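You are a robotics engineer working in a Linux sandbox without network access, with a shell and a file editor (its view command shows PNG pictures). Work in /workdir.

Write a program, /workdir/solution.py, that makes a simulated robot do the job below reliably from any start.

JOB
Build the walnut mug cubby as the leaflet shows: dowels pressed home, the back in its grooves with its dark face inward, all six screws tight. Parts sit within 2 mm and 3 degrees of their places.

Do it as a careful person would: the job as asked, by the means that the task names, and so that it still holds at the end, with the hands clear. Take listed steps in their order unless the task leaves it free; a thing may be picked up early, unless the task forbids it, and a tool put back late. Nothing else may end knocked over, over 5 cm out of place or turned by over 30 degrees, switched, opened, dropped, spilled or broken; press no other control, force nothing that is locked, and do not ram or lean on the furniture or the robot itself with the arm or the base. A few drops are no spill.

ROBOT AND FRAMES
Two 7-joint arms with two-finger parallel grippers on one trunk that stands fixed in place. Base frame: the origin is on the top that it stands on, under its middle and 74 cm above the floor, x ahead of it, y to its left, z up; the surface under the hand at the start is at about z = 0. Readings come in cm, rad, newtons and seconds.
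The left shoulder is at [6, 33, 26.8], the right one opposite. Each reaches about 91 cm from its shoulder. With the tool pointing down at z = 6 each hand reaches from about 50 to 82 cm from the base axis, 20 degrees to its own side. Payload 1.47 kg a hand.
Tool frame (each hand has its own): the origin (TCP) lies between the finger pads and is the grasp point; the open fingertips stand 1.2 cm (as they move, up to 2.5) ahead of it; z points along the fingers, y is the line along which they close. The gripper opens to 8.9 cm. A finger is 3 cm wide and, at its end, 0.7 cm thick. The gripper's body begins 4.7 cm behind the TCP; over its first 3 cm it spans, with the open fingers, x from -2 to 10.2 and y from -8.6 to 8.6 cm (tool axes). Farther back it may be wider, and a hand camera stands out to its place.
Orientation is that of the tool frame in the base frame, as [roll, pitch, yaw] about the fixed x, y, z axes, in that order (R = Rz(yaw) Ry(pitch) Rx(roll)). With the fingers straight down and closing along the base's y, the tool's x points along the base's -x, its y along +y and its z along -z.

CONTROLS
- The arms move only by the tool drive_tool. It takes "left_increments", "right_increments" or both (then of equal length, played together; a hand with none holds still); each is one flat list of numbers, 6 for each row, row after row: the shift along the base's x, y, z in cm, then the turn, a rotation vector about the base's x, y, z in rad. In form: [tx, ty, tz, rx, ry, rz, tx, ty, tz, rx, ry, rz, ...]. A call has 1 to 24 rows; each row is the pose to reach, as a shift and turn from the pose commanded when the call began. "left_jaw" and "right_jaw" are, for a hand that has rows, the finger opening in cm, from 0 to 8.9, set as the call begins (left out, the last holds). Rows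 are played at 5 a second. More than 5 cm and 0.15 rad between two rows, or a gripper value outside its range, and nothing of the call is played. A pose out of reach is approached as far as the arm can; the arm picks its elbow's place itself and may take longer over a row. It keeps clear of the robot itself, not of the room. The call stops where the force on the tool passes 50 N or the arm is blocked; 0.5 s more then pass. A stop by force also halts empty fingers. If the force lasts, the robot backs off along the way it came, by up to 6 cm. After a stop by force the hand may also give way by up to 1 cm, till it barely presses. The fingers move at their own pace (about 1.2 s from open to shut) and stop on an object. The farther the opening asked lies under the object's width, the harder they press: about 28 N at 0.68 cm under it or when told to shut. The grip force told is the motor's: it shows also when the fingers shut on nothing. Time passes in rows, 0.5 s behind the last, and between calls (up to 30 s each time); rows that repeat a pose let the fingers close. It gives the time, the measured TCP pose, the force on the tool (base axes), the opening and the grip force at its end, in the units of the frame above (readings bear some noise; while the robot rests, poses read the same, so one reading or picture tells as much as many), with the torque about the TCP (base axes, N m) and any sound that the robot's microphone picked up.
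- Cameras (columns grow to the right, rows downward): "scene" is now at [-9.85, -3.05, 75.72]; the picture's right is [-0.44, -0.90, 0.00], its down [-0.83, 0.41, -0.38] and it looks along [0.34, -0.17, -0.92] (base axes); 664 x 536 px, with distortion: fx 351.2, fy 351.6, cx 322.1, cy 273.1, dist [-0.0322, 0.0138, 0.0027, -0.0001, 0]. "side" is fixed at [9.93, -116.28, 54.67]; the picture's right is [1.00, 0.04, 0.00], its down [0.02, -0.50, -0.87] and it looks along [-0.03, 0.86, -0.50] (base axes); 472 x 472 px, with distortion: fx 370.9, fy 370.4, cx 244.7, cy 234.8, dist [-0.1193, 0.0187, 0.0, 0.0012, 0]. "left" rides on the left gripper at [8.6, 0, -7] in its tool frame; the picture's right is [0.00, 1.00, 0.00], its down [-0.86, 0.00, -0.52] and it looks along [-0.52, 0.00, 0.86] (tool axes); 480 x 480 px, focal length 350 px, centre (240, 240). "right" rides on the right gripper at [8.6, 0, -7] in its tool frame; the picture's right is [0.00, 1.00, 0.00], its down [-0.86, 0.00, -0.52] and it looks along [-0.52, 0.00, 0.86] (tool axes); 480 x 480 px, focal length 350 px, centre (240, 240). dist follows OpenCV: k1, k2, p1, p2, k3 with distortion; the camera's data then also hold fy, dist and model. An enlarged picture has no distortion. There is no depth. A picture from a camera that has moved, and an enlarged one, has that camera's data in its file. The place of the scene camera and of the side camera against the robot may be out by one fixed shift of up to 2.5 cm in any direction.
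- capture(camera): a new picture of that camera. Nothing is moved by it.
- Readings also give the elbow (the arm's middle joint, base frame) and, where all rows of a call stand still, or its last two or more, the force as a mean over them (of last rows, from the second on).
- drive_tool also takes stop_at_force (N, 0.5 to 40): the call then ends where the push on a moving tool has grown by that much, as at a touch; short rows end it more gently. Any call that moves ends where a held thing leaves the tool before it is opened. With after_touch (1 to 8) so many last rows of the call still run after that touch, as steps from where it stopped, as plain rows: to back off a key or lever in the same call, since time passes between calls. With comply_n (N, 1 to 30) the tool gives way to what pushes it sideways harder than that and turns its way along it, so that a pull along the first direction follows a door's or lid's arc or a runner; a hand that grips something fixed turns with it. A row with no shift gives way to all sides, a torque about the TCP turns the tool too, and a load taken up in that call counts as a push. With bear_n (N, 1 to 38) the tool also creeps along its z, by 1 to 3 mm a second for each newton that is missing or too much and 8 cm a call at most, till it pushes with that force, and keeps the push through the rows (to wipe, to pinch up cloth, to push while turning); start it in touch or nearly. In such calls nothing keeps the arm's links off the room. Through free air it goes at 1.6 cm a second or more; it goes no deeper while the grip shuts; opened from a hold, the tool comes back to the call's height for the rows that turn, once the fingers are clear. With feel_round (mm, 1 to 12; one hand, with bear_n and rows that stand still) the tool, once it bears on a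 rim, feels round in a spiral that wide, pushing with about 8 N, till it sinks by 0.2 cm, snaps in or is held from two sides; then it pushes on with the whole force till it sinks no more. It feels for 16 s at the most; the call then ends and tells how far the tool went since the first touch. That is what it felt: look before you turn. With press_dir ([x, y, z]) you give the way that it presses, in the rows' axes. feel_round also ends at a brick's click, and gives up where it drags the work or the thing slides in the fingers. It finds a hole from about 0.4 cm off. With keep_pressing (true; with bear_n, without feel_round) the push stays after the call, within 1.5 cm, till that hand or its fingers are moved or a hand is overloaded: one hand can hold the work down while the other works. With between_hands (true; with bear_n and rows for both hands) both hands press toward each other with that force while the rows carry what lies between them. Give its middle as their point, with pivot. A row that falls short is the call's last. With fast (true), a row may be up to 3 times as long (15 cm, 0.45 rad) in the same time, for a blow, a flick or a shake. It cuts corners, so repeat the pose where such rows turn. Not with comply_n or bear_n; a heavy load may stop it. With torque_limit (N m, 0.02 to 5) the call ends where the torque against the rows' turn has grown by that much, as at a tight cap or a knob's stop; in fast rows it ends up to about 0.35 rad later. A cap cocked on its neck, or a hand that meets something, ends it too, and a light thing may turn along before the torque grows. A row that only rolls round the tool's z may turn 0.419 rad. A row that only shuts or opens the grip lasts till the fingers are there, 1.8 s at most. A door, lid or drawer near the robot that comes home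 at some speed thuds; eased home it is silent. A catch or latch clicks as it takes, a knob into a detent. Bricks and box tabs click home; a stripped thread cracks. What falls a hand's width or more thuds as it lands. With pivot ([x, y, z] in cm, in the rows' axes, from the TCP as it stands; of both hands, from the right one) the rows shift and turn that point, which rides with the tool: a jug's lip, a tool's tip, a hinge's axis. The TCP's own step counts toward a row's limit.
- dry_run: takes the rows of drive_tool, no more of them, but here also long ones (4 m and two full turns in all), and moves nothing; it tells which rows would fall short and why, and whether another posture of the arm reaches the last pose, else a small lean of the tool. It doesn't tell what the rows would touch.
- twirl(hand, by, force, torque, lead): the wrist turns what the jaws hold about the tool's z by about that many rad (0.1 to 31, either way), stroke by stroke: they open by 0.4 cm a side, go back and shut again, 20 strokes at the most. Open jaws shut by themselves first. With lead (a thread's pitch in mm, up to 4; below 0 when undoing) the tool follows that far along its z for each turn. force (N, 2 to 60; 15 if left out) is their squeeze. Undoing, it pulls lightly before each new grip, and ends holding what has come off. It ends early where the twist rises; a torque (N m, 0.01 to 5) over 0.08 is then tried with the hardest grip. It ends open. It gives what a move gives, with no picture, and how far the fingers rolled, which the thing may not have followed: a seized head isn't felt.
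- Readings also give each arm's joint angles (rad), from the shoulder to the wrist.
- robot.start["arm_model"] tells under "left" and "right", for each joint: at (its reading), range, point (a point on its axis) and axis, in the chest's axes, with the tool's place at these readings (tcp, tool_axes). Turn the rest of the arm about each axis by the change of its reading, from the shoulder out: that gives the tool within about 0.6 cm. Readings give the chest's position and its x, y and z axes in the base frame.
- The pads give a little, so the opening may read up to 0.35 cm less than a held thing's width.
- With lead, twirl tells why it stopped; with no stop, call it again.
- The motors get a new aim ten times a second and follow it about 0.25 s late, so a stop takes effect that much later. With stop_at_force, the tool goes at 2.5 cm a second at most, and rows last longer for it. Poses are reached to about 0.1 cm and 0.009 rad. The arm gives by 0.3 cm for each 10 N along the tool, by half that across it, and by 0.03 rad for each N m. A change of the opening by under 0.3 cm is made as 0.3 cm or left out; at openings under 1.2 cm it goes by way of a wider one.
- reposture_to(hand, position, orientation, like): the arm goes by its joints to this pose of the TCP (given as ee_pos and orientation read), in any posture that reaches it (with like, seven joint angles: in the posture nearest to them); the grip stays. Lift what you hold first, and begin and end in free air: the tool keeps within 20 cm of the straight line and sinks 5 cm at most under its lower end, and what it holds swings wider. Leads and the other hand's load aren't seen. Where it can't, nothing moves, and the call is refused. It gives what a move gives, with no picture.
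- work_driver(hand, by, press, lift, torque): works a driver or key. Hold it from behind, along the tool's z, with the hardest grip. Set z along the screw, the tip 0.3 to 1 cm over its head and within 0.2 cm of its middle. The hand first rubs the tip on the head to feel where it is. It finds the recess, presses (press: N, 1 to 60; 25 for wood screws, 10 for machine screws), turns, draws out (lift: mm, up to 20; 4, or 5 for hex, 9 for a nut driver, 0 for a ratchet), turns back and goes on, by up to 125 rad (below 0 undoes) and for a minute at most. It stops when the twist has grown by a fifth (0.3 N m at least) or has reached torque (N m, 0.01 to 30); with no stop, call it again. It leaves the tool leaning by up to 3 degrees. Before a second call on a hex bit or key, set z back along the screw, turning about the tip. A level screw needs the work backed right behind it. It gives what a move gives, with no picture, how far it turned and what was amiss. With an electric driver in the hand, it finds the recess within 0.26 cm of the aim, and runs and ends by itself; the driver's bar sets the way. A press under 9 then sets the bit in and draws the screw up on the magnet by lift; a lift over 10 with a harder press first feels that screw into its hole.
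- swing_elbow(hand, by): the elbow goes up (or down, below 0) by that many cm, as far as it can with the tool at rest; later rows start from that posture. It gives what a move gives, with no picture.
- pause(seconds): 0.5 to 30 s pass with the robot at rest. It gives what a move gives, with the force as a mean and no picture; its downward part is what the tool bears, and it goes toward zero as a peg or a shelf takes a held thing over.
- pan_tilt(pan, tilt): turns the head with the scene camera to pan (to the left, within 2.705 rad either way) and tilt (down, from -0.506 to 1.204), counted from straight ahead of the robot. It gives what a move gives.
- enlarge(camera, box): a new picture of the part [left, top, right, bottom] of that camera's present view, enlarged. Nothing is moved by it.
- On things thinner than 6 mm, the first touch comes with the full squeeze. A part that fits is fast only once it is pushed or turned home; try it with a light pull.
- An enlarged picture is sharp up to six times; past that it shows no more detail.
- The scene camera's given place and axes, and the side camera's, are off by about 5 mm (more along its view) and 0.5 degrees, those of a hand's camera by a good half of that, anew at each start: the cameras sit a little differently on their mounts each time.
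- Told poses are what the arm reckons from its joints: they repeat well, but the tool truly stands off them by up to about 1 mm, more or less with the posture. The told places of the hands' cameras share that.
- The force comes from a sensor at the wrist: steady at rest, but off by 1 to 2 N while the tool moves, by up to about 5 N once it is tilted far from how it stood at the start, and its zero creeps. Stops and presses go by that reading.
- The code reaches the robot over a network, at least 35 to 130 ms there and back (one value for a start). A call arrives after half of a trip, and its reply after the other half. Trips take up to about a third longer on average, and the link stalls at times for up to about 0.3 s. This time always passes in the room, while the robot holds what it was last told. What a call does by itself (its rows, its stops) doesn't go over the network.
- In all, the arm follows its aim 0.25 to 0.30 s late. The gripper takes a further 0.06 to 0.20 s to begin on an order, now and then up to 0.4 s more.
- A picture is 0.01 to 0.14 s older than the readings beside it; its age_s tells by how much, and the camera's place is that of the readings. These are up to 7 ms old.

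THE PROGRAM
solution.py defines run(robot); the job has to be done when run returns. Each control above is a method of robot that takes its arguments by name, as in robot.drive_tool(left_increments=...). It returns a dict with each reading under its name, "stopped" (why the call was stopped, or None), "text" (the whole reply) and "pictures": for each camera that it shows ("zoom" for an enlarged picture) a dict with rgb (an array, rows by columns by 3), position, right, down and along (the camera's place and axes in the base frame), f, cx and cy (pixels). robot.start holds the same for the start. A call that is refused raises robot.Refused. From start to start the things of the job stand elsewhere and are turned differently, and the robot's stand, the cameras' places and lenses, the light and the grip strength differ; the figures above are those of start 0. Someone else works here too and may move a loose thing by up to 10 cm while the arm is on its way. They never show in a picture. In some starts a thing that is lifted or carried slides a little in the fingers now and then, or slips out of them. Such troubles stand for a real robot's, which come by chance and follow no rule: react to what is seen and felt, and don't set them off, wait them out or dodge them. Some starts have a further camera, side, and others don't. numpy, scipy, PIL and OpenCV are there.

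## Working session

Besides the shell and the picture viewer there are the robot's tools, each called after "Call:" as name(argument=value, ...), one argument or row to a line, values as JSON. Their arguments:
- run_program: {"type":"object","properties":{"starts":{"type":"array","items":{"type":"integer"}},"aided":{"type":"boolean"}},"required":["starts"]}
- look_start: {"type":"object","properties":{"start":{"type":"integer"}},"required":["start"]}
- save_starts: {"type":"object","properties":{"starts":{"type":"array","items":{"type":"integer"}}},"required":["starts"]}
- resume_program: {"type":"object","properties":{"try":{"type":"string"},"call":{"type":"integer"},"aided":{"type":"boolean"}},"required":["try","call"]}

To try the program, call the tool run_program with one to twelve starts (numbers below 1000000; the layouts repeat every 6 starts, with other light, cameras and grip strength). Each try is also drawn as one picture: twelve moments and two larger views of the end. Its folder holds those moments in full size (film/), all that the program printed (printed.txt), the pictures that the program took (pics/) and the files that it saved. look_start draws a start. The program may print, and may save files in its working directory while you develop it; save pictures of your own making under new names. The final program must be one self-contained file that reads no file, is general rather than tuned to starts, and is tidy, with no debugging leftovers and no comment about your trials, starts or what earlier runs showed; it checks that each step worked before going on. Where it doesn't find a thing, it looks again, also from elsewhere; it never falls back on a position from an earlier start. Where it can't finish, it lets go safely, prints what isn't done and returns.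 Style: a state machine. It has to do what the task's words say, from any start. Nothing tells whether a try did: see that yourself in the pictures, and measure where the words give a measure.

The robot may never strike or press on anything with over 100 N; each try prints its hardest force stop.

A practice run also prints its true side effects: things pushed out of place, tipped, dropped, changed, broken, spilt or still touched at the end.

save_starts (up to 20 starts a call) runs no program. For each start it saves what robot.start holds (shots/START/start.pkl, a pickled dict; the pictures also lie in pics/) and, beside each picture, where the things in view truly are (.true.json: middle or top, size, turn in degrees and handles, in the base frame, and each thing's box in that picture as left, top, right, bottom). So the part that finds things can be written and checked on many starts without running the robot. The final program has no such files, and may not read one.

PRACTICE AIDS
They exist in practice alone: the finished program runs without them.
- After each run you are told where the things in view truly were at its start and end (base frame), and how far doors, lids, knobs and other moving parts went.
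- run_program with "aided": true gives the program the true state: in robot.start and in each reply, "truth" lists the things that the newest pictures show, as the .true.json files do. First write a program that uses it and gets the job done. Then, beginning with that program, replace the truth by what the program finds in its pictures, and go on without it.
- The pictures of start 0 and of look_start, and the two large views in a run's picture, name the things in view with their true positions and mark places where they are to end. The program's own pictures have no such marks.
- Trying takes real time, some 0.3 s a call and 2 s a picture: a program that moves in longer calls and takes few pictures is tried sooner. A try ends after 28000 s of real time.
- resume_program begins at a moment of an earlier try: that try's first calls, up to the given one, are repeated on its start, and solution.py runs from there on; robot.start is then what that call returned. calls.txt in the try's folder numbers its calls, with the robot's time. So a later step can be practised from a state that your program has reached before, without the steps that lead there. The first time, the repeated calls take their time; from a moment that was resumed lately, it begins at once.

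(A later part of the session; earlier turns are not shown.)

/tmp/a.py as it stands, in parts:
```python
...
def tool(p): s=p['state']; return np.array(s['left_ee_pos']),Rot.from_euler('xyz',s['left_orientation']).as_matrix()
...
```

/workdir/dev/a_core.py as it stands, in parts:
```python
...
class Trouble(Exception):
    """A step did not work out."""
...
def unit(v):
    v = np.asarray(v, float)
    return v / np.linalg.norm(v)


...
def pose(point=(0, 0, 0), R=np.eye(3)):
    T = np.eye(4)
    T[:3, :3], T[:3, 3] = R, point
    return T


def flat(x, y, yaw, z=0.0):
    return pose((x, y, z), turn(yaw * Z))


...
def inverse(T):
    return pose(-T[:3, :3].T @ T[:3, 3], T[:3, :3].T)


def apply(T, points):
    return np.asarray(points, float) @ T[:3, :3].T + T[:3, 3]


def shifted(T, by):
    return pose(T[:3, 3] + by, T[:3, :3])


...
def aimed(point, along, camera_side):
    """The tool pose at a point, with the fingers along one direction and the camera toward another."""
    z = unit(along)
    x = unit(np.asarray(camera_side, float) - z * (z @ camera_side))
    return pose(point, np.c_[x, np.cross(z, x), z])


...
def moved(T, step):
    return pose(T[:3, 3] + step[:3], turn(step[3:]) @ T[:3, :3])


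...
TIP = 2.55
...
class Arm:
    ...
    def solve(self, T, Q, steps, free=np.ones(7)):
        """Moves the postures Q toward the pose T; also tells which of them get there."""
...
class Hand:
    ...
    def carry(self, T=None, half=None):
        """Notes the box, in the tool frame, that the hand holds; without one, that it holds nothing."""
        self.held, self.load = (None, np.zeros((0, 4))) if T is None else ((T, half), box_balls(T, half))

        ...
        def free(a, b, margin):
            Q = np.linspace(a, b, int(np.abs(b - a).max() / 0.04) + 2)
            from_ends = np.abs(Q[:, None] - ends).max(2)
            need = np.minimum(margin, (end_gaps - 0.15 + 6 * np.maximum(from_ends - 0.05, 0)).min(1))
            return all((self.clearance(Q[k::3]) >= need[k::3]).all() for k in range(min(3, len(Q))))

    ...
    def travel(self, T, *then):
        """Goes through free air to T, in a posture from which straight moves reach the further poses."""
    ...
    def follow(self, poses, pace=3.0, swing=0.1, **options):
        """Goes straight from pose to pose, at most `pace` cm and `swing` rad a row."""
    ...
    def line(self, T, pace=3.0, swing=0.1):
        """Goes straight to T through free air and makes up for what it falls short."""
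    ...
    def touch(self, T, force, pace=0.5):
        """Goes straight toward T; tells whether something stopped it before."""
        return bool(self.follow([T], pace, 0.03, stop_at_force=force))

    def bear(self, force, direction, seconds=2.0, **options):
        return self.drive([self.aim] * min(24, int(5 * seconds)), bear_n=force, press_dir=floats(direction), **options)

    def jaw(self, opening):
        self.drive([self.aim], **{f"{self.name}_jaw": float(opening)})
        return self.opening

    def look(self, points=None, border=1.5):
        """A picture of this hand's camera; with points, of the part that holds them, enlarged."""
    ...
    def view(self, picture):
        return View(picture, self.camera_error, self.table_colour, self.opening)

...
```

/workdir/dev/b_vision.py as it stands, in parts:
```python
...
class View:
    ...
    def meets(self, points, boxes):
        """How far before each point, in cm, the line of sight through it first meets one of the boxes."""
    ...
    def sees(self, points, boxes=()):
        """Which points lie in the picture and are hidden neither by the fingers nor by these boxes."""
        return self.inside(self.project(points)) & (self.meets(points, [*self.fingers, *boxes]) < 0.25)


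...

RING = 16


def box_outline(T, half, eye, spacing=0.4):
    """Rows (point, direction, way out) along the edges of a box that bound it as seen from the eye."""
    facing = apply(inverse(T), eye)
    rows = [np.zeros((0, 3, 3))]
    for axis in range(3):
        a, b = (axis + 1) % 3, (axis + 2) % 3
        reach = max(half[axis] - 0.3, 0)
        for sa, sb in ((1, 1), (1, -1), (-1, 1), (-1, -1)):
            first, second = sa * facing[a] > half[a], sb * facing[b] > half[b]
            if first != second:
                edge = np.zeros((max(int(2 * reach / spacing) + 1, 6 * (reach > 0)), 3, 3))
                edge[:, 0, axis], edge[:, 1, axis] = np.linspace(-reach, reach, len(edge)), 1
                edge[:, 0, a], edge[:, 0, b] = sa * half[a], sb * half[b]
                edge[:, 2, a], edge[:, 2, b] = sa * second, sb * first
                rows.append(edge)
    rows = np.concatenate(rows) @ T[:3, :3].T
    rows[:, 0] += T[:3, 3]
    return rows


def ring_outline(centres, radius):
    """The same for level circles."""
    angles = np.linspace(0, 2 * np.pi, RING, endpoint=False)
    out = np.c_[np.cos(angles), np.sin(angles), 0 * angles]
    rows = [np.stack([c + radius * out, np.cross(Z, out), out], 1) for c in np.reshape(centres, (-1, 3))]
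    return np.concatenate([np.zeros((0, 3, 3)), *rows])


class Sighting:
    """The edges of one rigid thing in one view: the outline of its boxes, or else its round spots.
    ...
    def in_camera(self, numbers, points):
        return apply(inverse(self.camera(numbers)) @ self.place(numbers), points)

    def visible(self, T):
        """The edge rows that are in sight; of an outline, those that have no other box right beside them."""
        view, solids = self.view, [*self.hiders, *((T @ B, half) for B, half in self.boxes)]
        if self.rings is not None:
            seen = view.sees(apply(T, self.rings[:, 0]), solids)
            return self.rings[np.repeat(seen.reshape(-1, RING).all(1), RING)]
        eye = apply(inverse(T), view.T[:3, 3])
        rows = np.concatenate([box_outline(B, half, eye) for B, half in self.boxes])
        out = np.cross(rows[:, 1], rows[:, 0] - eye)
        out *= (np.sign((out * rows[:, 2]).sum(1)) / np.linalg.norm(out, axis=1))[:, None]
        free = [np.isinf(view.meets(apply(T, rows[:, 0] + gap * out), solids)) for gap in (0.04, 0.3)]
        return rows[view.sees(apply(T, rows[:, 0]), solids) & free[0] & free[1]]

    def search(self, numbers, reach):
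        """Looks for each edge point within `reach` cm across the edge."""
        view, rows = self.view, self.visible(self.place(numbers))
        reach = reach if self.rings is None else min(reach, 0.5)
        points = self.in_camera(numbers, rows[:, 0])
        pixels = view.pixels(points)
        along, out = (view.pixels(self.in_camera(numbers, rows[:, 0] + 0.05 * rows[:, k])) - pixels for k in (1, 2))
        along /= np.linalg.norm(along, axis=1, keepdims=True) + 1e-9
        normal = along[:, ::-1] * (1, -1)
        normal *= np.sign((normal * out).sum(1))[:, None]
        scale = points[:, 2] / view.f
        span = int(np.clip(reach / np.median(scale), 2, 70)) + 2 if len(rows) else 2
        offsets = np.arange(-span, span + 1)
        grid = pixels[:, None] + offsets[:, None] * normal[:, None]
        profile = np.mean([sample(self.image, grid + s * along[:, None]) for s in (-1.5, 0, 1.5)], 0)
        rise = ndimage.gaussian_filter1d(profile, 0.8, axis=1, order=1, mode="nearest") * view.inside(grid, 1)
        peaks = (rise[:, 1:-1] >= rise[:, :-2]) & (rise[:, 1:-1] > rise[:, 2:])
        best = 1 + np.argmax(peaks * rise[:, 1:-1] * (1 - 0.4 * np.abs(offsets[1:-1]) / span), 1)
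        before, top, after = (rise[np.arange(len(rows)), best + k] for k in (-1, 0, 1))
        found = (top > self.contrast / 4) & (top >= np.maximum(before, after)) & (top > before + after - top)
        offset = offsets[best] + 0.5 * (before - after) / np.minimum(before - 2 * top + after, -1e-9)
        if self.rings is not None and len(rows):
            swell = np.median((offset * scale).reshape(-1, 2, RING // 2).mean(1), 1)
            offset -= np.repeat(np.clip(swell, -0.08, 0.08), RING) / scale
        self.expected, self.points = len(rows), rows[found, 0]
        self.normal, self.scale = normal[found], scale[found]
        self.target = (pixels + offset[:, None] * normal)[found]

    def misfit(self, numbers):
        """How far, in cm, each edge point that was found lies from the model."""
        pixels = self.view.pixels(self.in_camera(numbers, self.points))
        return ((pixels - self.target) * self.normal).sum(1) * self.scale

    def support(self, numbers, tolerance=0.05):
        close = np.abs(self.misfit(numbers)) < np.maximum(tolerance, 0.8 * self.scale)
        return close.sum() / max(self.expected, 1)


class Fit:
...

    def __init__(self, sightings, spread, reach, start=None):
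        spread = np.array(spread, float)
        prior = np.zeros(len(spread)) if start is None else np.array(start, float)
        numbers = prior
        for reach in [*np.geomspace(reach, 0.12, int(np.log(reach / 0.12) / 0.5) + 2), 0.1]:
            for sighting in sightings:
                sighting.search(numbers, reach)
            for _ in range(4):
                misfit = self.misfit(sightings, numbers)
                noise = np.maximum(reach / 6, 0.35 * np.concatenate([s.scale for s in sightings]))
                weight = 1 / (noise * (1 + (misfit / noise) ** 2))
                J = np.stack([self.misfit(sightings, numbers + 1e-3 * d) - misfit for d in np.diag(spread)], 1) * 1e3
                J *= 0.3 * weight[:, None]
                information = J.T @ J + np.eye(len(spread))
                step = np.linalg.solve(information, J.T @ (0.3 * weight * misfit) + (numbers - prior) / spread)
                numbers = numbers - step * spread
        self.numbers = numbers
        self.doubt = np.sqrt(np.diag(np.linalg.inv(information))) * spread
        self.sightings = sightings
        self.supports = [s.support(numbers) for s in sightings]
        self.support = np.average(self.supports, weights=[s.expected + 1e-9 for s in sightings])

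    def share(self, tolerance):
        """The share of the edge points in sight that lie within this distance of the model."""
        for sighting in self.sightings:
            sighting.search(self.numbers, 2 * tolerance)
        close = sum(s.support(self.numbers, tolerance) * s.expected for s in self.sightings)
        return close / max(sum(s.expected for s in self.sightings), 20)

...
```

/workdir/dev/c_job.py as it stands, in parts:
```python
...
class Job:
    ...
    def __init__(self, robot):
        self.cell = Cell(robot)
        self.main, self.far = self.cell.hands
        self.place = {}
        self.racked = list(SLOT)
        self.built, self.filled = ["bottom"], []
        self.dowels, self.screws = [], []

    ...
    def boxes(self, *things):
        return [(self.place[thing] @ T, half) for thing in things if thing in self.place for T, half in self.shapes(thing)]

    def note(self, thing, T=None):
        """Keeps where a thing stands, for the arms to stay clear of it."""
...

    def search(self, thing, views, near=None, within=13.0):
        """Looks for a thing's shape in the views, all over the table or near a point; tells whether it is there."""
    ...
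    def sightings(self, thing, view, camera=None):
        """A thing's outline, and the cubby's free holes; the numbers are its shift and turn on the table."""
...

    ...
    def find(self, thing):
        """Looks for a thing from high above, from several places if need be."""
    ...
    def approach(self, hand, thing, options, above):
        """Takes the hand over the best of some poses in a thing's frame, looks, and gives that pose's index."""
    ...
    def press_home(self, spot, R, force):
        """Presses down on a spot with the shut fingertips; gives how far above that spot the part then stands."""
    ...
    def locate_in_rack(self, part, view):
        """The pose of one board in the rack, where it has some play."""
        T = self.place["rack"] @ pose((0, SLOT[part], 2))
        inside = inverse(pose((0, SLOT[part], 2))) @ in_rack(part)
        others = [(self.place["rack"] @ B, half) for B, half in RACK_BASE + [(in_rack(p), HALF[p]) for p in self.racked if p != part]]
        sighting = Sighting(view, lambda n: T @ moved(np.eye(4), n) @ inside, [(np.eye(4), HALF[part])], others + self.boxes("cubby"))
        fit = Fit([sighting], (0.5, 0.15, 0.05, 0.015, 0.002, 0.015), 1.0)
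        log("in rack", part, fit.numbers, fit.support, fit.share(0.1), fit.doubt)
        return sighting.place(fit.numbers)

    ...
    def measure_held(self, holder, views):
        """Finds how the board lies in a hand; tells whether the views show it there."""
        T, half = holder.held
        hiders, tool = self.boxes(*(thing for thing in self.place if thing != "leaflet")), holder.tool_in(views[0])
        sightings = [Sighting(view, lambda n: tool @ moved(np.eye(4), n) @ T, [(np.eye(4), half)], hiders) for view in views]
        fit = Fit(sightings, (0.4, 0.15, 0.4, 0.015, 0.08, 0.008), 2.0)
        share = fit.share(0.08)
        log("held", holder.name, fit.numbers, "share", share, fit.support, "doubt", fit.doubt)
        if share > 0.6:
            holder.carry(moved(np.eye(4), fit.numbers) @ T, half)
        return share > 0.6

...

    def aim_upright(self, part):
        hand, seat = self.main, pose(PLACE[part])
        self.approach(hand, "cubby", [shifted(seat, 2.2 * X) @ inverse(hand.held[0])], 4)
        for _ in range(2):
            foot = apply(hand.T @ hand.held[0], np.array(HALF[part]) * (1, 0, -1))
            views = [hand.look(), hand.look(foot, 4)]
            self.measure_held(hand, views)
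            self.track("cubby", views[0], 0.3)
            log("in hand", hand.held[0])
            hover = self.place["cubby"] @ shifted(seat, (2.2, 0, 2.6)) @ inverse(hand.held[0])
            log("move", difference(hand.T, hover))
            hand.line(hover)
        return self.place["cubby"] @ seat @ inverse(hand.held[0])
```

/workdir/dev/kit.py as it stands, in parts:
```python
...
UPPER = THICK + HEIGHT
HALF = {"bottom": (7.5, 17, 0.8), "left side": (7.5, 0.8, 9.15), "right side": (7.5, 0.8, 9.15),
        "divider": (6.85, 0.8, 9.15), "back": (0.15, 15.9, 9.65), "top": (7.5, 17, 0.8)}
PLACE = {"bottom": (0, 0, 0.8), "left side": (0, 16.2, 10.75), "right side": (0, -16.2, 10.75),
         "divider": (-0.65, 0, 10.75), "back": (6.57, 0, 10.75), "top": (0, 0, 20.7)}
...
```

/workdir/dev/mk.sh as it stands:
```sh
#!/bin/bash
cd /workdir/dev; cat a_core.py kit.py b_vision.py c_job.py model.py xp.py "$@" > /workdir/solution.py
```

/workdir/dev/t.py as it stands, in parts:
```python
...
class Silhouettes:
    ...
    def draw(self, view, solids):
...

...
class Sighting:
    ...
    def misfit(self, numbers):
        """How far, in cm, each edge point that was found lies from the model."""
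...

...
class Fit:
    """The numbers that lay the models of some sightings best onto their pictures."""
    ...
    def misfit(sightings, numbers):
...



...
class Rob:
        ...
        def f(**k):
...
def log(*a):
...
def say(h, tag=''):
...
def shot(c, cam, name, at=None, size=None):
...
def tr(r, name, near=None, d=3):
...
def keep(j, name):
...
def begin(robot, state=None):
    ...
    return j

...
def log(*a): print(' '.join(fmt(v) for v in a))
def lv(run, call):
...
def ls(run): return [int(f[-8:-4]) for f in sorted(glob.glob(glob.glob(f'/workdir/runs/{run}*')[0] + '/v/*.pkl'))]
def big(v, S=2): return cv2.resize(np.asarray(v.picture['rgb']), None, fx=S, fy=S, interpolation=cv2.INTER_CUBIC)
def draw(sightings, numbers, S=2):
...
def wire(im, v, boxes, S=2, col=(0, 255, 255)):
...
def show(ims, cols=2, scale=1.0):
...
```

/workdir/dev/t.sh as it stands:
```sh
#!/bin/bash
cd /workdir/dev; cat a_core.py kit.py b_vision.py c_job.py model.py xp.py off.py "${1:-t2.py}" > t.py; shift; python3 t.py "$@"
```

```bash
cd /workdir/runs; cat $(ls -d 0* | tail -1)/log.txt
```

```text
[198 332] held right [ 0.452  0.078 -0.146  0.001  0.013 -0.004] share 0.949 0.835 doubt [0.034 0.034 0.039 0.002 0.004 0.002]
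[201 338] took p [43.27  7.52 41.94] F [-0.7  0.8 -0.4] M [-0.06 -0.02  0.11] open 1.58 27.9 {}
[201 338] giver p [44.31 -7.85 42.08] F [ 2.2  4.  -3. ] M [-0.22 -0.03  0.35] open 1.58 28.1 {}
[205 342] held left [ 0.145  0.027 -0.048 -0.    -0.008  0.001] share 0.952 0.944 doubt [0.02  0.025 0.095 0.001 0.002 0.004]
[206 345] KEEP two
[211 356] track cubby [-0.031 -0.062  0.415] share 0.724 [0.374 0.875] doubt [0.024 0.034 0.003]
[215 359] held left [ 0.019  0.002  0.044 -0.001 -0.     0.   ] share 0.837 0.832 doubt [0.024 0.032 0.108 0.001 0.002 0.005]
[215 359] track cubby [-0.001 -0.006  0.037] share 0.724 [0.451 0.875] doubt [0.022 0.034 0.003]
[215 359] in hand (-0.21 -0.05 7.63 | -179.73 0.09 -0.46)
[215 359] move [-0.146 -0.115 -1.333  0.002 -0.007  0.009]
[220 362] held left [ 0.011 -0.008 -0.019 -0.    -0.     0.001] share 0.858 0.853 doubt [0.022 0.028 0.1   0.001 0.002 0.005]
[220 362] track cubby [-0.024 -0.006  0.054] share 0.681 [0.46  0.812] doubt [0.022 0.034 0.003]
[220 362] in hand (-0.20 -0.06 7.61 | -179.74 -0.02 -0.47)
[220 362] move [-0.016 -0.058 -0.082  0.003 -0.005  0.003]
[221 364] KEEP hover
[224 367] (0, 0) from [0.006 0.011 2.322] to [0.006 0.011 1.872]
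[228 372] [0.1 0. ] from [0.086 0.041 2.242] to [0.096 0.081 1.562]
[232 379] [-0.1  0. ] from [-0.114 -0.019  2.242] to [-0.024  0.061  1.582]
[238 385] (0, 0.1) from [0.006 0.051 2.242] to [0.026 0.061 1.592]
[243 392] (0, -0.1) from [ 0.046 -0.089  2.402] to [ 0.056 -0.099  1.592]
[248 398] [0.2 0. ] from [0.276 0.031 2.382] to [0.306 0.101 1.592]
[253 406] [-0.2  0. ] from [-0.214  0.021  2.262] to [-0.224  0.071  1.582]
[258 412] (0, 0.2) from [-0.034  0.221  2.332] to [0.066 0.291 1.602]
[264 419] (0, -0.2) from [ 0.016 -0.209  2.272] to [ 0.046 -0.169  1.612]
[269 423] track cubby [-0.007  0.    -0.   ] share 0 [0. 0.] doubt [0.494 0.499 0.03 ]
[273 429] track cubby [ 0.09   0.695 -0.427] share 0.354 [0.423 0.   ] doubt [0.196 0.032 0.008]
[273 429] search cubby (30.69 24.16 0.00 | 0.77) 0.739
[273 429] track cubby [-0.005 -0.042 -0.522] share 0.945 [0.94  0.969] doubt [0.024 0.027 0.002]
[277 436] track cubby [0.081 0.042 0.545] share 0.754 [0.478 0.812] doubt [0.025 0.043 0.003]
[281 438] held left [-0.002  0.004 -0.029  0.003 -0.003  0.001] share 0.87 0.859 doubt [0.022 0.026 0.098 0.001 0.002 0.005]
[281 438] track cubby [-0.005  0.01   0.065] share 0.721 [0.456 0.781] doubt [0.025 0.043 0.003]
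[281 438] in hand (-0.23 -0.08 7.58 | -179.57 -0.09 -0.76)
[281 438] move [-0.11   0.115 -1.511 -0.001 -0.002  0.011]
[286 442] held left [-0.002 -0.003  0.023 -0.    -0.     0.   ] share 0.892 0.876 doubt [0.021 0.026 0.097 0.001 0.002 0.005]
[286 442] track cubby [ 0.02  -0.039 -0.119] share 0.847 [0.354 0.969] doubt [0.028 0.04  0.003]
[286 442] in hand (-0.23 -0.08 7.60 | -179.60 -0.09 -0.77)
[286 442] move [ 0.015 -0.091  0.022  0.001 -0.002 -0.   ]
```

```bash
cd /workdir/dev; cat > t2.py <<'E'
print(ls('020'))
v,j=lv('020',218); h=j.main
ss=j.sightings('cubby',v); f=Fit(ss,(.5,.5,.03),.3); log(f.numbers,f.supports)
a=draw(ss,f.numbers)[0]
print(np.c_[ss[0].points, ss[0].misfit(f.numbers)][::4].round(2)); print(ss[1].misfit(f.numbers).round(2))
v2,j=lv('020',220); h=j.main; im=big(v2,2)
wire(im,v2,[(v2.tool@h.held[0],h.held[1])]+j.boxes('cubby'),2,(0,160,160))
show([a,np.clip(im*1.4,0,255).astype('u1')],2,.9)
E
./t.sh t2.py
```

```text
[198, 205, 211, 213, 215, 218, 220, 269, 273, 277, 279, 281, 284, 286]
[-0.024 -0.006  0.001] [0.46  0.812]
[[-7.5  -5.83  1.6  -0.02]
 [-7.5  -4.23  1.6  -0.  ]
 [-7.5  -2.62  1.6   0.  ]
 [-7.5  -1.01  1.6   0.02]
 [-7.5   0.6   1.6   0.03]
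 [-7.5   2.21  1.6   0.05]
 [-7.5   3.82  1.6   0.13]
 [-7.5   5.43  1.6   0.1 ]
 [-7.5   7.04  1.6   0.12]
 [-7.5   8.65  1.6   0.13]
 [-7.5  10.26  1.6   0.13]
 [-7.5  11.87  1.6   0.16]
 [ 7.5  -1.01  0.    0.17]
 [ 7.5   0.6   0.    0.15]
 [ 7.5   2.21  0.    0.1 ]
 [ 7.5   3.82  0.    0.1 ]
 [ 7.5   5.43  0.    0.08]
 [ 7.5   7.04  0.    0.07]
 [ 7.5   8.65  0.    0.05]
 [ 7.5  10.26  0.    0.03]
 [ 7.5  11.87  0.   -0.  ]
 [ 7.5  13.48  0.   -0.05]]
[ 0.03  0.   -0.03 -0.06 -0.09 -0.11 -0.1  -0.07 -0.03  0.01  0.03  0.06  0.09  0.11  0.11  0.06  0.01 -0.01 -0.01 -0.    0.    0.01  0.01  0.01  0.   -0.   -0.01 -0.01 -0.   -0.    0.01  0.01]
```

View /workdir/pics/m.png

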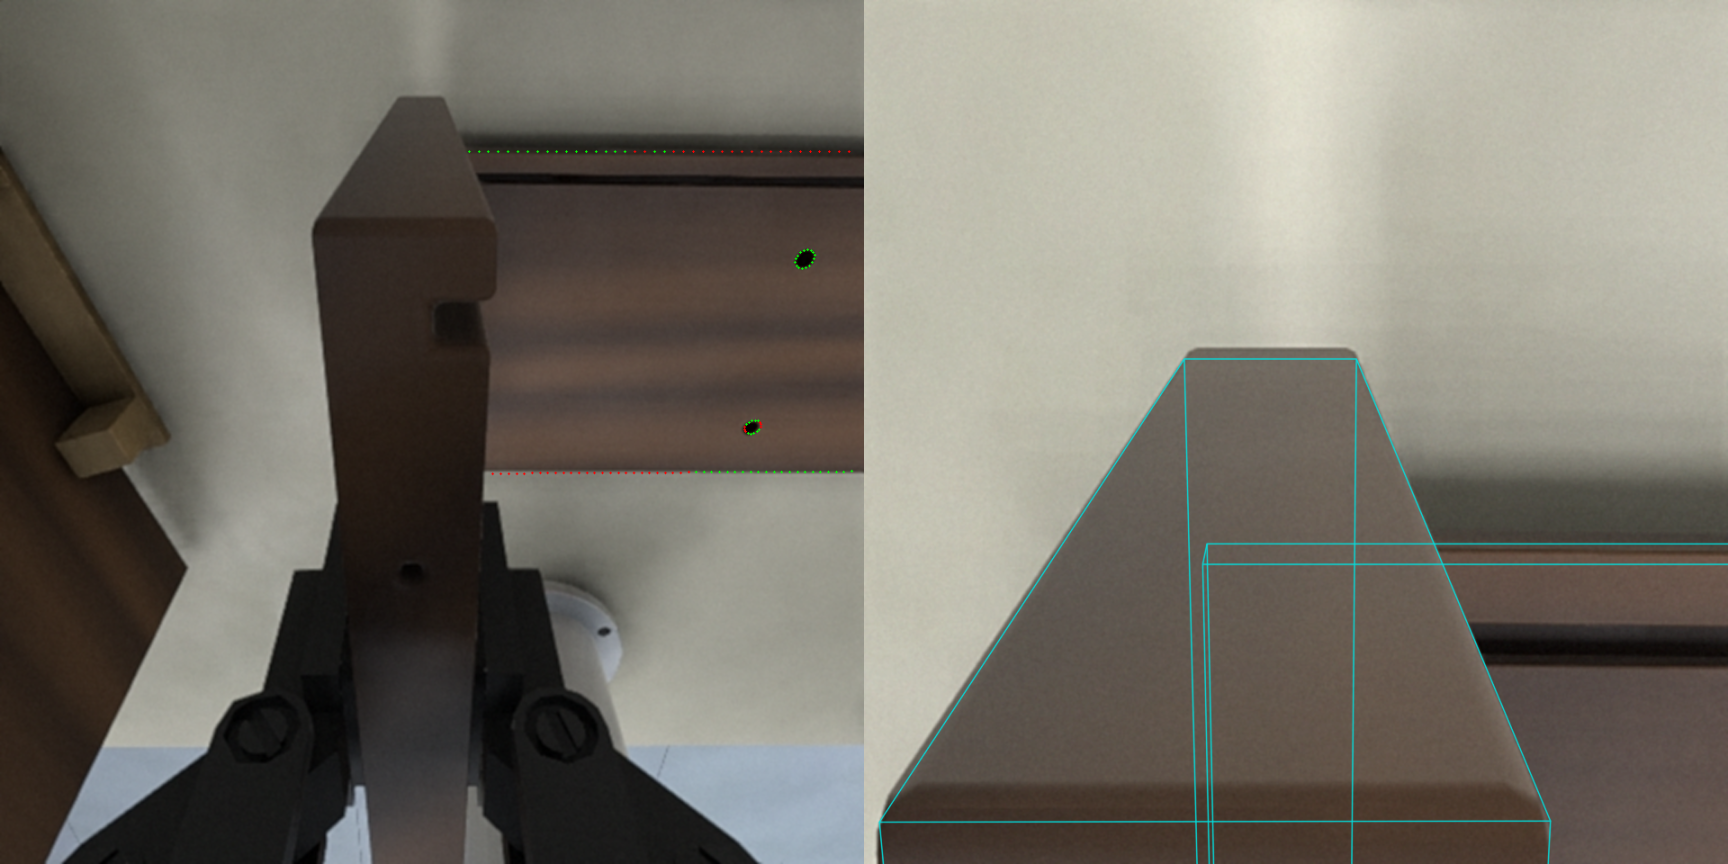

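```bash
cd /workdir/dev; python3 - <<'E'
s=open('b_vision.py').read()
old=s[s.index('RING = 16'):s.index('def ring_outline')]
new='''RING = 16
ROUNDING = 0.12


def box_outline(T, half, eye, spacing=0.4):
    """Rows (point, direction, way out) along the rounded edges of a box that bound it as seen from the eye."""
    facing, core = apply(inverse(T), eye), np.array(half) - ROUNDING
    rows = [np.zeros((0, 3, 3))]
    for axis in range(3):
        a, b = (axis + 1) % 3, (axis + 2) % 3
        reach = max(half[axis] - 0.3, 0)
        for sa, sb in ((1, 1), (1, -1), (-1, 1), (-1, -1)):
            first, second = sa * facing[a] > core[a], sb * facing[b] > core[b]
            if first != second:
                edge = np.zeros((max(int(2 * reach / spacing) + 1, 8 * (reach > 0)), 3, 3))
                edge[:, 0, axis], edge[:, 1, axis] = np.linspace(-reach, reach, len(edge)), 1
                edge[:, 0, a], edge[:, 0, b] = sa * core[a], sb * core[b]
                out = unit(np.cross(edge[0, 1], edge[0, 0] - facing))
                edge[:, 2] = out * np.sign(sa * out[a] + sb * out[b])
                edge[:, 0] += ROUNDING * edge[:, 2]
                rows.append(edge)
    rows = np.concatenate(rows) @ T[:3, :3].T
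    rows[:, 0] += T[:3, 3]
    return rows


'''
s=s.replace(old,new)
old=s[s.index('        out = np.cross(rows[:, 1], rows[:, 0] - eye)'):s.index('    def search(self, numbers, reach)')]
new='''        free = [np.isinf(view.meets(apply(T, rows[:, 0] + gap * rows[:, 2]), solids)) for gap in (0.08, 0.3)]
        return rows[view.sees(apply(T, rows[:, 0]), self.hiders) & free[0] & free[1]]

'''
s=s.replace(old,new)
s=s.replace('''        """How far, in cm, each edge point that was found lies from the model."""
        pixels = self.view.pixels(self.in_camera(numbers, self.points))
        return ((pixels - self.target) * self.normal).sum(1) * self.scale
''','''        """How far, in cm, each edge point that was found lies from the model; the last number is the blur's share."""
        pixels = self.view.pixels(self.in_camera(numbers, self.points))
        blur = numbers[-1] * (self.rings is None)
        return (((pixels - self.target) * self.normal).sum(1) - blur) * self.scale
''')
old=s[s.index('    def __init__(self, sightings, spread, reach'):s.index('    def share(')]
new='''    def __init__(self, sightings, spread, reach):
        spread = np.r_[spread, 0.3]
        numbers = np.zeros(len(spread))
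        for reach in [*np.geomspace(reach, 0.15, int(np.log(reach / 0.15) / 0.5) + 2), 0.15]:
            for sighting in sightings:
                sighting.search(numbers, reach)
            for _ in range(4):
                misfit = self.misfit(sightings, numbers)
                noise = np.maximum(reach / 5, 0.5 * np.concatenate([s.scale for s in sightings]))
                weight = 0.5 / (noise * (1 + (misfit / noise) ** 2) ** 0.7)
                J = np.stack([self.misfit(sightings, numbers + 1e-3 * d) - misfit for d in np.diag(spread)], 1) * 1e3
                J *= weight[:, None]
                information = J.T @ J + np.eye(len(spread))
                numbers = numbers - spread * np.linalg.solve(information, J.T @ (weight * misfit) + numbers / spread)
        self.sightings, self.solution, self.numbers = sightings, numbers, numbers[:-1]
        self.doubt = (np.sqrt(np.diag(np.linalg.inv(information))) * spread)[:-1]
        self.supports = [s.support(numbers) for s in sightings]
        self.support = np.average(self.supports, weights=[s.expected + 1e-9 for s in sightings])

'''
s=s.replace(old,new)
s=s.replace("sighting.search(self.numbers, 2 * tolerance)","sighting.search(self.solution, 2 * tolerance)").replace("s.support(self.numbers, tolerance)","s.support(self.solution, tolerance)")
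open('b_vision.py','w').write(s)
s=open('c_job.py').read()
s=s.replace("T @ moved(np.eye(4), n) @ inside","T @ moved(np.eye(4), n[:6]) @ inside").replace("tool @ moved(np.eye(4), n) @ T","tool @ moved(np.eye(4), n[:6]) @ T")
open('c_job.py','w').write(s)
E
cat > t2.py <<'E'
for run,c in (('018',100),('018',133),('019',215),('019',218),('020',211),('020',213),('020',218),('020',273),('020',284)):
    v,j=lv(run,c); h=j.main
    ss=j.sightings('cubby',v); f=Fit(ss,(.5,.5,.03),.5); log(run,c,j.place['cubby']@flat(*f.numbers),f.solution[-1],f.supports,f.doubt,[float(np.std(s.misfit(f.solution))) for s in ss])
for cs in ((205,),(213,215),(218,220),(279,281),(284,286)):
    vs=[lv('020',c)[0] for c in cs]; v,j=lv('020',cs[0]); h=j.main
    T,half=h.held; hiders=j.boxes('cubby','rack')
    ss=[Sighting(v,lambda n:vs[0].tool@moved(np.eye(4),n[:6])@T,[(np.eye(4),half)],hiders) for v in vs]
    f=Fit(ss,(0.4, 0.15, 0.4, 0.015, 0.08, 0.008),2.0); P=moved(np.eye(4),f.numbers)@T
    log(cs,P,f.solution[-1],f.supports,'holes',apply(P,[(-4.8,0,-9.15),(3.5,0,-9.15)]).ravel(),[float(np.std(s.misfit(f.solution))) for s in ss])
ims=draw(ss,f.solution); wire(ims[1],vs[1],[(vs[0].tool@P,half)],2,(0,160,160)); show(ims,2,.8)
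E
./t.sh t2.py
```

```text
018 100 (28.59 23.47 0.00 | 0.72) -0.0313 [0.923 1.   ] [0.021 0.013 0.001] [0.021 0.026]
018 133 (28.73 23.49 0.00 | 0.23) -0.256 [0.933 1.   ] [0.027 0.016 0.002] [0.018 0.012]
019 215 (28.66 23.50 0.00 | 0.31) 0.42 [0.84 1.  ] [0.013 0.025 0.002] [0.055 0.028]
019 218 (28.66 23.47 0.00 | 0.29) 0.409 [0.843 0.938] [0.014 0.025 0.002] [0.057 0.032]
020 211 (28.65 23.46 0.00 | 0.29) 0.558 [0.978 0.969] [0.013 0.026 0.002] [0.02  0.033]
020 213 (28.65 23.45 0.00 | 0.26) 0.537 [1.    0.875] [0.013 0.027 0.002] [0.018 0.038]
020 218 (28.62 23.45 0.00 | 0.25) 0.531 [0.989 0.812] [0.014 0.026 0.002] [0.02 0.04]
020 273 (29.46 24.12 0.00 | 0.29) -0.00266 [0.707 0.   ] [0.03  0.019 0.002] [0.044 0.081]
020 284 (30.77 24.11 0.00 | 0.51) 0.438 [0.911 1.   ] [0.015 0.025 0.002] [0.027 0.026]
(205,) (-0.14 -0.06 7.50 | -179.69 0.06 -0.39) 0.0189 [1.] holes [-4.981 -0.105 16.626  3.319 -0.111 16.661] [0.008]
(213, 215) (-0.12 -0.05 7.50 | -179.75 0.07 -0.39) 0.143 [0.944 0.849] holes [-4.963 -0.086 16.628  3.337 -0.093 16.664] [0.012 0.005]
(218, 220) (-0.12 -0.06 7.50 | -179.73 -0.07 -0.45) -0.0513 [0.944 0.791] holes [-4.966 -0.106 16.629  3.334 -0.099 16.67 ] [0.015 0.005]
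(279, 281) (-0.15 -0.08 7.50 | -179.56 -0.17 -0.74) 0.0511 [0.991 0.874] holes [-5.021 -0.159 16.606  3.279 -0.144 16.674] [0.015 0.005]
(284, 286) (-0.15 -0.08 7.51 | -179.60 -0.17 -0.69) 0.0827 [0.963 0.92 ] holes [-5.016 -0.15  16.619  3.284 -0.135 16.683] [0.015 0.007]
```

View /workdir/pics/m.png

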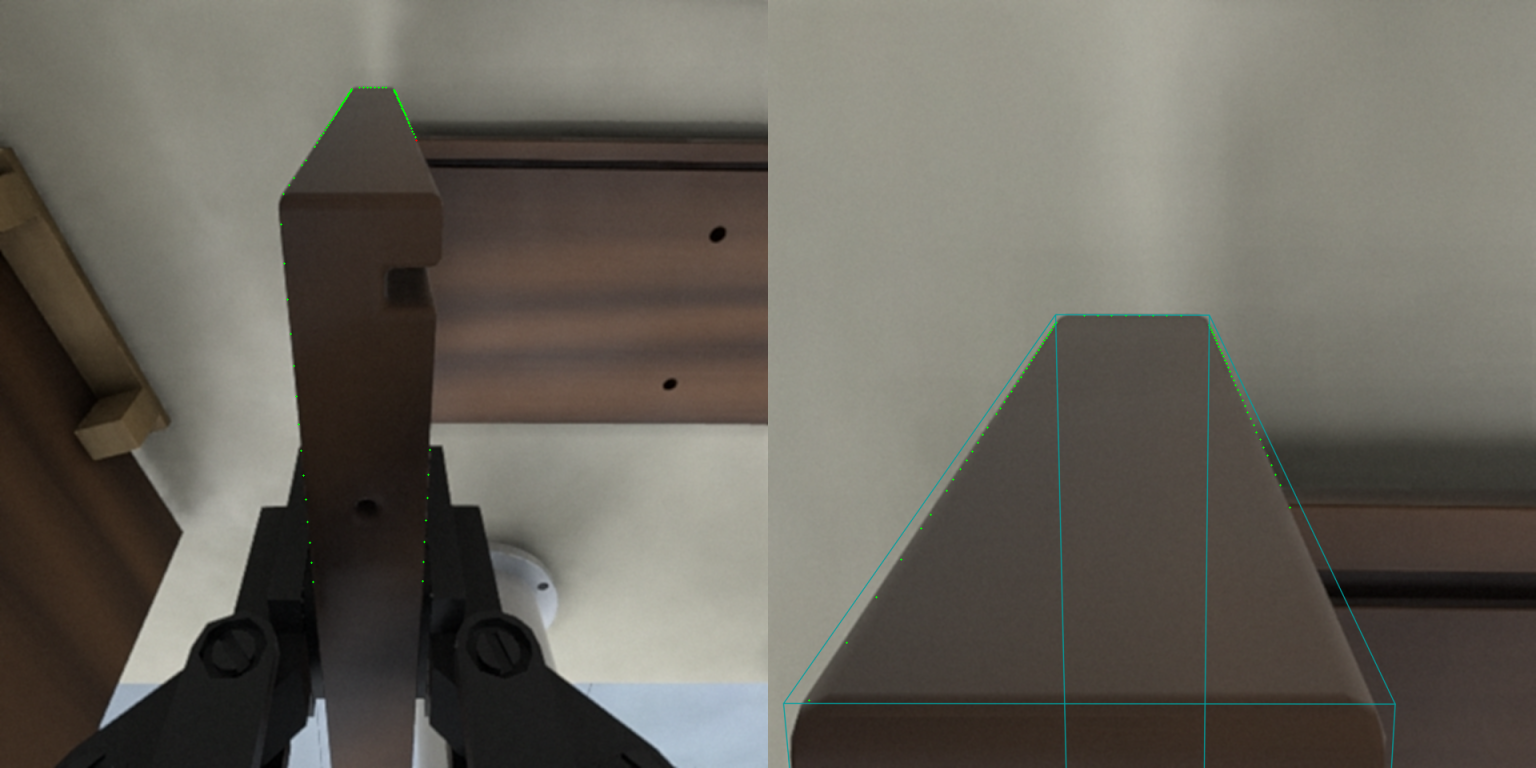

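```bash
cd /workdir/dev; python3 - <<'E'
s=open('c_job.py').read()
old=s[s.index('    def aim_upright'):]
new='''    def aim_upright(self, part):
        """Holds a side or the divider beside its place, where the camera sees both; gives the tool's pose at home."""
        hand, seat = self.main, pose(PLACE[part])
        aside = shifted(seat, (2.2, 4.0 * (np.sign(seat[1, 3]) or hand.side), 0))
        self.approach(hand, "cubby", [aside @ inverse(hand.held[0])], 3.5)
        foot = apply(hand.T @ hand.held[0], np.array(HALF[part]) * (1, 0, -1))
        if not self.measure_held(hand, [hand.look(), hand.look(foot, 4)]):
            raise Trouble(f"the {part} isn't seen in the hand")
        return self.place["cubby"] @ seat @ inverse(hand.held[0])
'''
s=s.replace(old,new)
open('c_job.py','w').write(s)
E
cat > e17.py <<'E'
def run(robot):
    j = begin(robot, '020_start5/state_hover.pkl'); c = j.cell; h = j.main
    home = j.aim_upright('left side')
    h.line(shifted(home, 3.2 * Z)); h.line(shifted(home, 2.3 * Z)); keep(j, 'over')
    for force in (3, 6, 10, 15, 20, 25, 30):
        s = h.touch(shifted(home, -0.8 * Z), force, 0.1)
        say(h, force); log('above', h.T[:3, 3] - home[:3, 3])
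    j.measure_held(h, [h.look()]); log(inverse(j.place['cubby']) @ h.T @ h.held[0]); tr(shot(c, 'side', 's4'), 'cubby side')
    if (h.T @ h.held[0])[2, 3] > 10.75 + 1.4: return
    h.jaw(4); h.carry(); h.line(shifted(h.aim, 5 * Z)); j.built.append('left side'); j.note('cubby')
    for x in (-0.65, -4.8, 3.5, -0.65):
        j.press_home(apply(j.place['cubby'], (x, 16.2, UPPER)), home[:3, :3], 34)
    tr(shot(c, 'side', 's5'), 'cubby side')
    j.find('cubby'); keep(j, 'left')
E
./mk.sh e17.py
```

```text
(no output)
```

Call:
resume_program(
  try="020_start5",
  call=221,
  aided=true,
)

```text
start 5: the program ran to its end; ended at 450 s after 57 calls; force stops 0; side effects: none; picture: runs/021_start5/film.png
truly, at the start (base frame, cm): cubby bottom middle [21.4, 25.7, 0.8], turned -96.0 degrees; cubby side middle [24.2, 73.5, 8.3], turned 17.0 degrees; cubby side middle [27.4, 63.0, 8.3], turned 17.0 degrees; cubby divider middle [25.8, 68.2, 7.7], turned 17.0 degrees; cubby back middle [28.9, 57.9, 10.5], turned 17.0 degrees; cubby top middle [22.5, 79.3, 8.3], turned 17.0 degrees; wooden dowel middle [11.6, -2.9, 3.0], turned -82.0 degrees; wooden dowel middle [12.0, -5.9, 3.0], turned -82.0 degrees; wooden dowel middle [13.3, -14.8, 3.0], turned -82.0 degrees; wooden dowel middle [13.8, -17.8, 3.0], turned -82.0 degrees; wooden dowel middle [15.4, -8.4, 3.0], turned -82.0 degrees; wooden dowel middle [15.9, -11.4, 3.0], turned -82.0 degrees; cross screwdriver middle [31.0, -5.9, 10.1], turned -90.0 degrees; electric cross screwdriver middle [30.9, -14.3, 15.9], turned -90.0 degrees; way bar (green end pushed in: it drives in; red: o middle [30.4, -14.3, 10.8], slid to 0.5 (shut -0.5, open 0.5); board holder middle [25.6, 68.7, 2.0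], turned -73.0 degrees
truly, at the end (base frame, cm): cubby bottom middle [28.5, 23.5, 0.8], turned -90.0 degrees; cubby side middle [28.6, 39.7, 11.6], turned 0.0 degrees; cubby side middle [27.4, 63.0, 8.3], turned 17.0 degrees; cubby divider middle [25.8, 68.2, 7.7], turned 17.0 degrees; cubby back middle [28.9, 57.9, 10.5], turned 17.0 degrees; cubby top middle [22.5, 79.3, 8.3], turned 17.0 degrees; wood screw middle [12.4, -8.8, 2.3], turned -82.0 degrees; wooden dowel middle [13.3, -14.8, 3.0], turned -82.0 degrees; wooden dowel middle [13.8, -17.8, 3.0], turned -82.0 degrees; wood screw middle [14.5, -2.5, 2.3], turned -82.0 degrees; wood screw middle [15.0, -5.5, 2.3], turned -82.0 degrees; wooden dowel middle [15.4, -8.4, 3.0], turned -82.0 degrees; wooden dowel middle [15.8, -11.4, 3.0], turned -82.0 degrees; electric cross screwdriver middle [30.9, -14.3, 15.9], turned -90.0 degrees; cross screwdriver middle [31.0, -5.9, 10.1], turned -90.0 degrees; leaflet middle [54.7, 22.4, 13.3], turned -106.0 degrees
truly, parts that move: way bar (green end pushed in: it drives in; red: o slides from -5 (shut) to 5 (open) mm: 5 at the start, 5 to 5 on the way, 5 at the end; electric cross screwdriver shaft turns from 0 (shut) to 360 (open) degrees: -0 at the start, -0 to -0 on the way, -0 at the end
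```

```bash
cd /workdir/runs; cat $(ls -d 0* | tail -1)/log.txt | cut -c1-150
```

```text
[226 369] track cubby [-0.066  0.054 -0.595] share 1 [0.989 1.   ] doubt [0.018 0.028 0.002]
[230 371] held left [ 0.078  0.002 -0.112 -0.001  0.    -0.001] share 0.956 0.956 doubt [0.018 0.027 0.093 0.001 0.001 0.005]
[232 373] KEEP over
[233 376] 3 p [28.71 39.63 19.92] F [-0.2  1.   0. ] M [-0.03  0.01 -0.05] open 1.58 28 {'stopped': 'stopped in row 10 (left hand): the force on the t
[233 376] above [ 0.072 -0.014  1.674]
[234 378] 6 p [28.68 39.63 19.86] F [0.6 1.4 0. ] M [-0.11 -0.06 -0.06] open 1.58 27.8 {'stopped': 'stopped in row 6 (left hand): the force on the too
[234 378] above [ 0.042 -0.014  1.614]
[235 380] 10 p [28.68 39.61 19.81] F [-0.4  1.8 -0.1] M [-0.03 -0.21 -0.06] open 1.58 27.9 {'stopped': 'stopped in row 7 (left hand): the force on the
[235 380] above [ 0.042 -0.034  1.564]
[236 382] 15 p [28.69 39.66 19.67] F [ 0.1  1.1 -0.2] M [ 0.   -0.01  0.04] open 1.58 28.3 {'stopped': 'stopped in row 10 (left hand): the force on th
[236 382] above [0.052 0.016 1.424]
[237 385] 20 p [28.66 39.64 19.54] F [-0.1  0.8  0.8] M [-0.04  0.12  0.1 ] open 1.58 27.3 {'stopped': 'stopped in row 13 (left hand): the force on th
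[237 385] above [ 0.022 -0.004  1.294]
[238 389] 25 p [28.65 39.64 19.43] F [-2.4  0.6  0.7] M [-0.04 -0.08  0.03] open 1.58 28.5 {'stopped': 'stopped in row 15 (left hand): the force on th
[238 389] above [ 0.012 -0.004  1.184]
[239 393] 30 p [28.98 39.68 18.79] F [-7.2 -2.  25.2] M [-0.1   0.21  0.02] open 1.58 27.8 {}
[239 393] above [0.342 0.036 0.544]
[241 394] held left [-0.178  0.001 -0.535 -0.013 -0.004  0.   ] share 0.868 0.882 doubt [0.041 0.031 0.099 0.002 0.003 0.006]
[241 394] (0.14 16.15 11.83 | -0.64 0.18 -0.03)
[242 394]    truth cubby side [28.6 39.7 11.8] 11 90 [ 2.5 21. ]
[242 394]    truth cubby side [27.4 63.   8.3] 17 90 [ 0.8 15.8]
[247 403] on top p [27.98 39.63 23.36] F [-0.1  0.3  0.5] M [-0.06  0.05  0.  ] open 0 22.6 {'stopped': 'stopped in row 7 (left hand): the force on th
[247 403] above home 0.91
[248 406] pressed p [28.07 39.75 23.3 ] F [0.3 0.6 0.2] M [-0.07  0.04  0.  ] open 0 22.9 {'stopped': 'stopped in row 14 (left hand): the force on the
[248 406] above home 0.85
[251 410] above home 0.86
[255 415] on top p [23.71 39.66 23.37] F [-0.1  0.3  0.1] M [-0.05  0.03  0.  ] open 0 22.6 {'stopped': 'stopped in row 7 (left hand): the force on th
[255 415] above home 0.92
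[256 418] pressed p [23.74 39.73 23.32] F [-0.2  0.3  0.3] M [-0.05  0.   -0.01] open 0 22.3 {'stopped': 'stopped in row 13 (left hand): the force on 
[256 418] above home 0.87
[258 421] above home 0.88
[262 426] on top p [32.09 39.72 23.27] F [0.  0.2 0.6] M [-0.04  0.05  0.  ] open 0 22.2 {'stopped': 'stopped in row 7 (left hand): the force on the t
[262 426] above home 0.82
[263 429] pressed p [32.3  39.74 23.19] F [-0.1  0.3  0.5] M [-0.05  0.06 -0.01] open 0 22.7 {'stopped': 'stopped in row 15 (left hand): the force on 
[263 429] above home 0.74
[265 432] above home 0.75
[269 437] on top p [27.88 39.62 23.21] F [-0.2  0.7  0.2] M [-0.13  0.03  0.  ] open 0 22.6 {'stopped': 'stopped in row 8 (left hand): the force on th
[269 437] above home 0.76
[270 440] pressed p [27.97 39.7  23.17] F [0.5 0.5 0.3] M [-0.07  0.01  0.  ] open 0 21.4 {'stopped': 'stopped in row 13 (left hand): the force on the
[270 440] above home 0.72
[272 444] above home 0.73
[274 444]    truth cubby side [28.6 39.7 11.6] 0 90 [ 2.4 20.8]
[274 444]    truth cubby side [27.4 63.   8.3] 17 90 [ 0.8 15.8]
[278 450] track cubby [-0.045  0.008 -0.197] share 0.747 [0.663 1.   ] doubt [0.012 0.022 0.001]
[278 450] KEEP left
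```

```bash
cd /workdir/dev; cat > e18.py <<'E'
def run(robot):
    j = begin(robot, '021_start5/state_left.pkl'); c = j.cell; h = j.main
    R = aimed((0, 0, 0), -Z, j.place['cubby'][:3, 0])[:3, :3]
    at = lambda x, z=0: pose(apply(j.place['cubby'], (x, 16.2, UPPER + z)), R) @ pose((0, 0, -TIP))
    h.jaw(0); h.travel(at(0, 5), at(0))
    for x, how in ((-.65, 40), (-6, 40), (5.5, 40), (-6, 40), (5.5, 40), (-.65, 'bear'), (-.65, 'plain'), (-.65, 'plain')):
        h.line(at(x, 1.6)); h.touch(at(x, -.5), 3, .2); a = h.T[2, 3] - at(x)[2, 3]
        if how == 'bear': h.bear(30, -Z, 2); h.bear(38, -Z, 4); say(h, 'bear')
        elif how == 'plain': h.follow([shifted(h.aim, -2.2 * Z)], .1); say(h, 'plain')
        else: h.touch(at(x, -2), how, .1)
        h.line(at(x, 1.6)); h.touch(at(x, -.5), 3, .2); log(x, how, a, h.T[2, 3] - at(x)[2, 3])
        h.line(at(x, 1.6))
    tr(shot(c, 'side', 's5'), 'cubby side')
E
./mk.sh e18.py
```

```text
(no output)
```

Call:
resume_program(
  try="021_start5",
  call=278,
  aided=true,
)

```text
start 5: the program ran to its end; ended at 568 s after 66 calls; force stops 3, the hardest at 52 N; side effects: none; picture: runs/022_start5/film.png
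truly, at the start (base frame, cm): cubby bottom middle [21.4, 25.7, 0.8], turned -96.0 degrees; cubby side middle [24.2, 73.5, 8.3], turned 17.0 degrees; cubby side middle [27.4, 63.0, 8.3], turned 17.0 degrees; cubby divider middle [25.8, 68.2, 7.7], turned 17.0 degrees; cubby back middle [28.9, 57.9, 10.5], turned 17.0 degrees; cubby top middle [22.5, 79.3, 8.3], turned 17.0 degrees; wooden dowel middle [11.6, -2.9, 3.0], turned -82.0 degrees; wooden dowel middle [12.0, -5.9, 3.0], turned -82.0 degrees; wooden dowel middle [13.3, -14.8, 3.0], turned -82.0 degrees; wooden dowel middle [13.8, -17.8, 3.0], turned -82.0 degrees; wooden dowel middle [15.4, -8.4, 3.0], turned -82.0 degrees; wooden dowel middle [15.9, -11.4, 3.0], turned -82.0 degrees; cross screwdriver middle [31.0, -5.9, 10.1], turned -90.0 degrees; electric cross screwdriver middle [30.9, -14.3, 15.9], turned -90.0 degrees; way bar (green end pushed in: it drives in; red: o middle [30.4, -14.3, 10.8], slid to 0.5 (shut -0.5, open 0.5); board holder middle [25.6, 68.7, 2.0], turned -73.0 degrees
truly, at the end (base frame, cm): cubby bottom middle [28.7, 23.5, 0.8], turned -90.0 degrees; cubby side middle [28.9, 39.7, 11.1], turned 0.0 degrees; cubby side middle [27.4, 63.0, 8.3], turned 17.0 degrees; cubby divider middle [25.8, 68.2, 7.7], turned 17.0 degrees; cubby back middle [28.9, 57.9, 10.5], turned 17.0 degrees; cubby top middle [22.5, 79.3, 8.3], turned 17.0 degrees; wood screw middle [12.4, -8.8, 2.3], turned -82.0 degrees; wooden dowel middle [13.3, -14.8, 3.0], turned -82.0 degrees; wooden dowel middle [13.8, -17.8, 3.0], turned -82.0 degrees; wood screw middle [14.5, -2.5, 2.3], turned -82.0 degrees; wood screw middle [15.0, -5.5, 2.3], turned -82.0 degrees; wooden dowel middle [15.4, -8.4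, 3.0], turned -82.0 degrees; wooden dowel middle [15.8, -11.4, 3.0], turned -82.0 degrees; leaflet middle [54.7, 22.4, 13.3], turned -106.0 degrees; board holder middle [25.6, 68.7, 2.0], turned -73.0 degrees; electric cross screwdriver middle [30.9, -14.3, 15.9], turned -90.0 degrees
truly, parts that move: way bar (green end pushed in: it drives in; red: o slides from -5 (shut) to 5 (open) mm: 5 at the start, 5 to 5 on the way, 5 at the end
```

```bash
cd /workdir/runs; cat $(ls -d 0* | tail -1)/log.txt | cut -c1-200
```

```text
[288 468] -0.65 40 0.74 0.51
[295 481] -6 40 0.56 0.46
[304 498] 5.5 40 0.47 0.35
[311 511] -6 40 0.41 0.38
[317 524] 5.5 40 0.37 0.3
[322 536] bear p [28.05 39.78 22.77] F [-15.4  -2.8  37.8] M [-0.22  0.86  0.  ] open 0 22 {}
[326 540] -0.65 bear 0.32 0.3
[330 549] plain p [27.96 39.74 22.71] F [-17.7  -3.5  43.5] M [-0.26  1.01 -0.01] open 0 21.7 {}
[334 554] -0.65 plain 0.3 0.29
[338 563] plain p [28.03 39.69 22.7 ] F [-18.6  -3.6  44.2] M [-0.21  0.79 -0.02] open 0 21.7 {}
[342 568] -0.65 plain 0.28 0.27
[344 568]    truth cubby side [28.9 39.7 11.1] 0 90 [ 1.9 20.3]
[344 568]    truth cubby side [27.4 63.   8.3] 17 90 [ 0.8 15.8]
```

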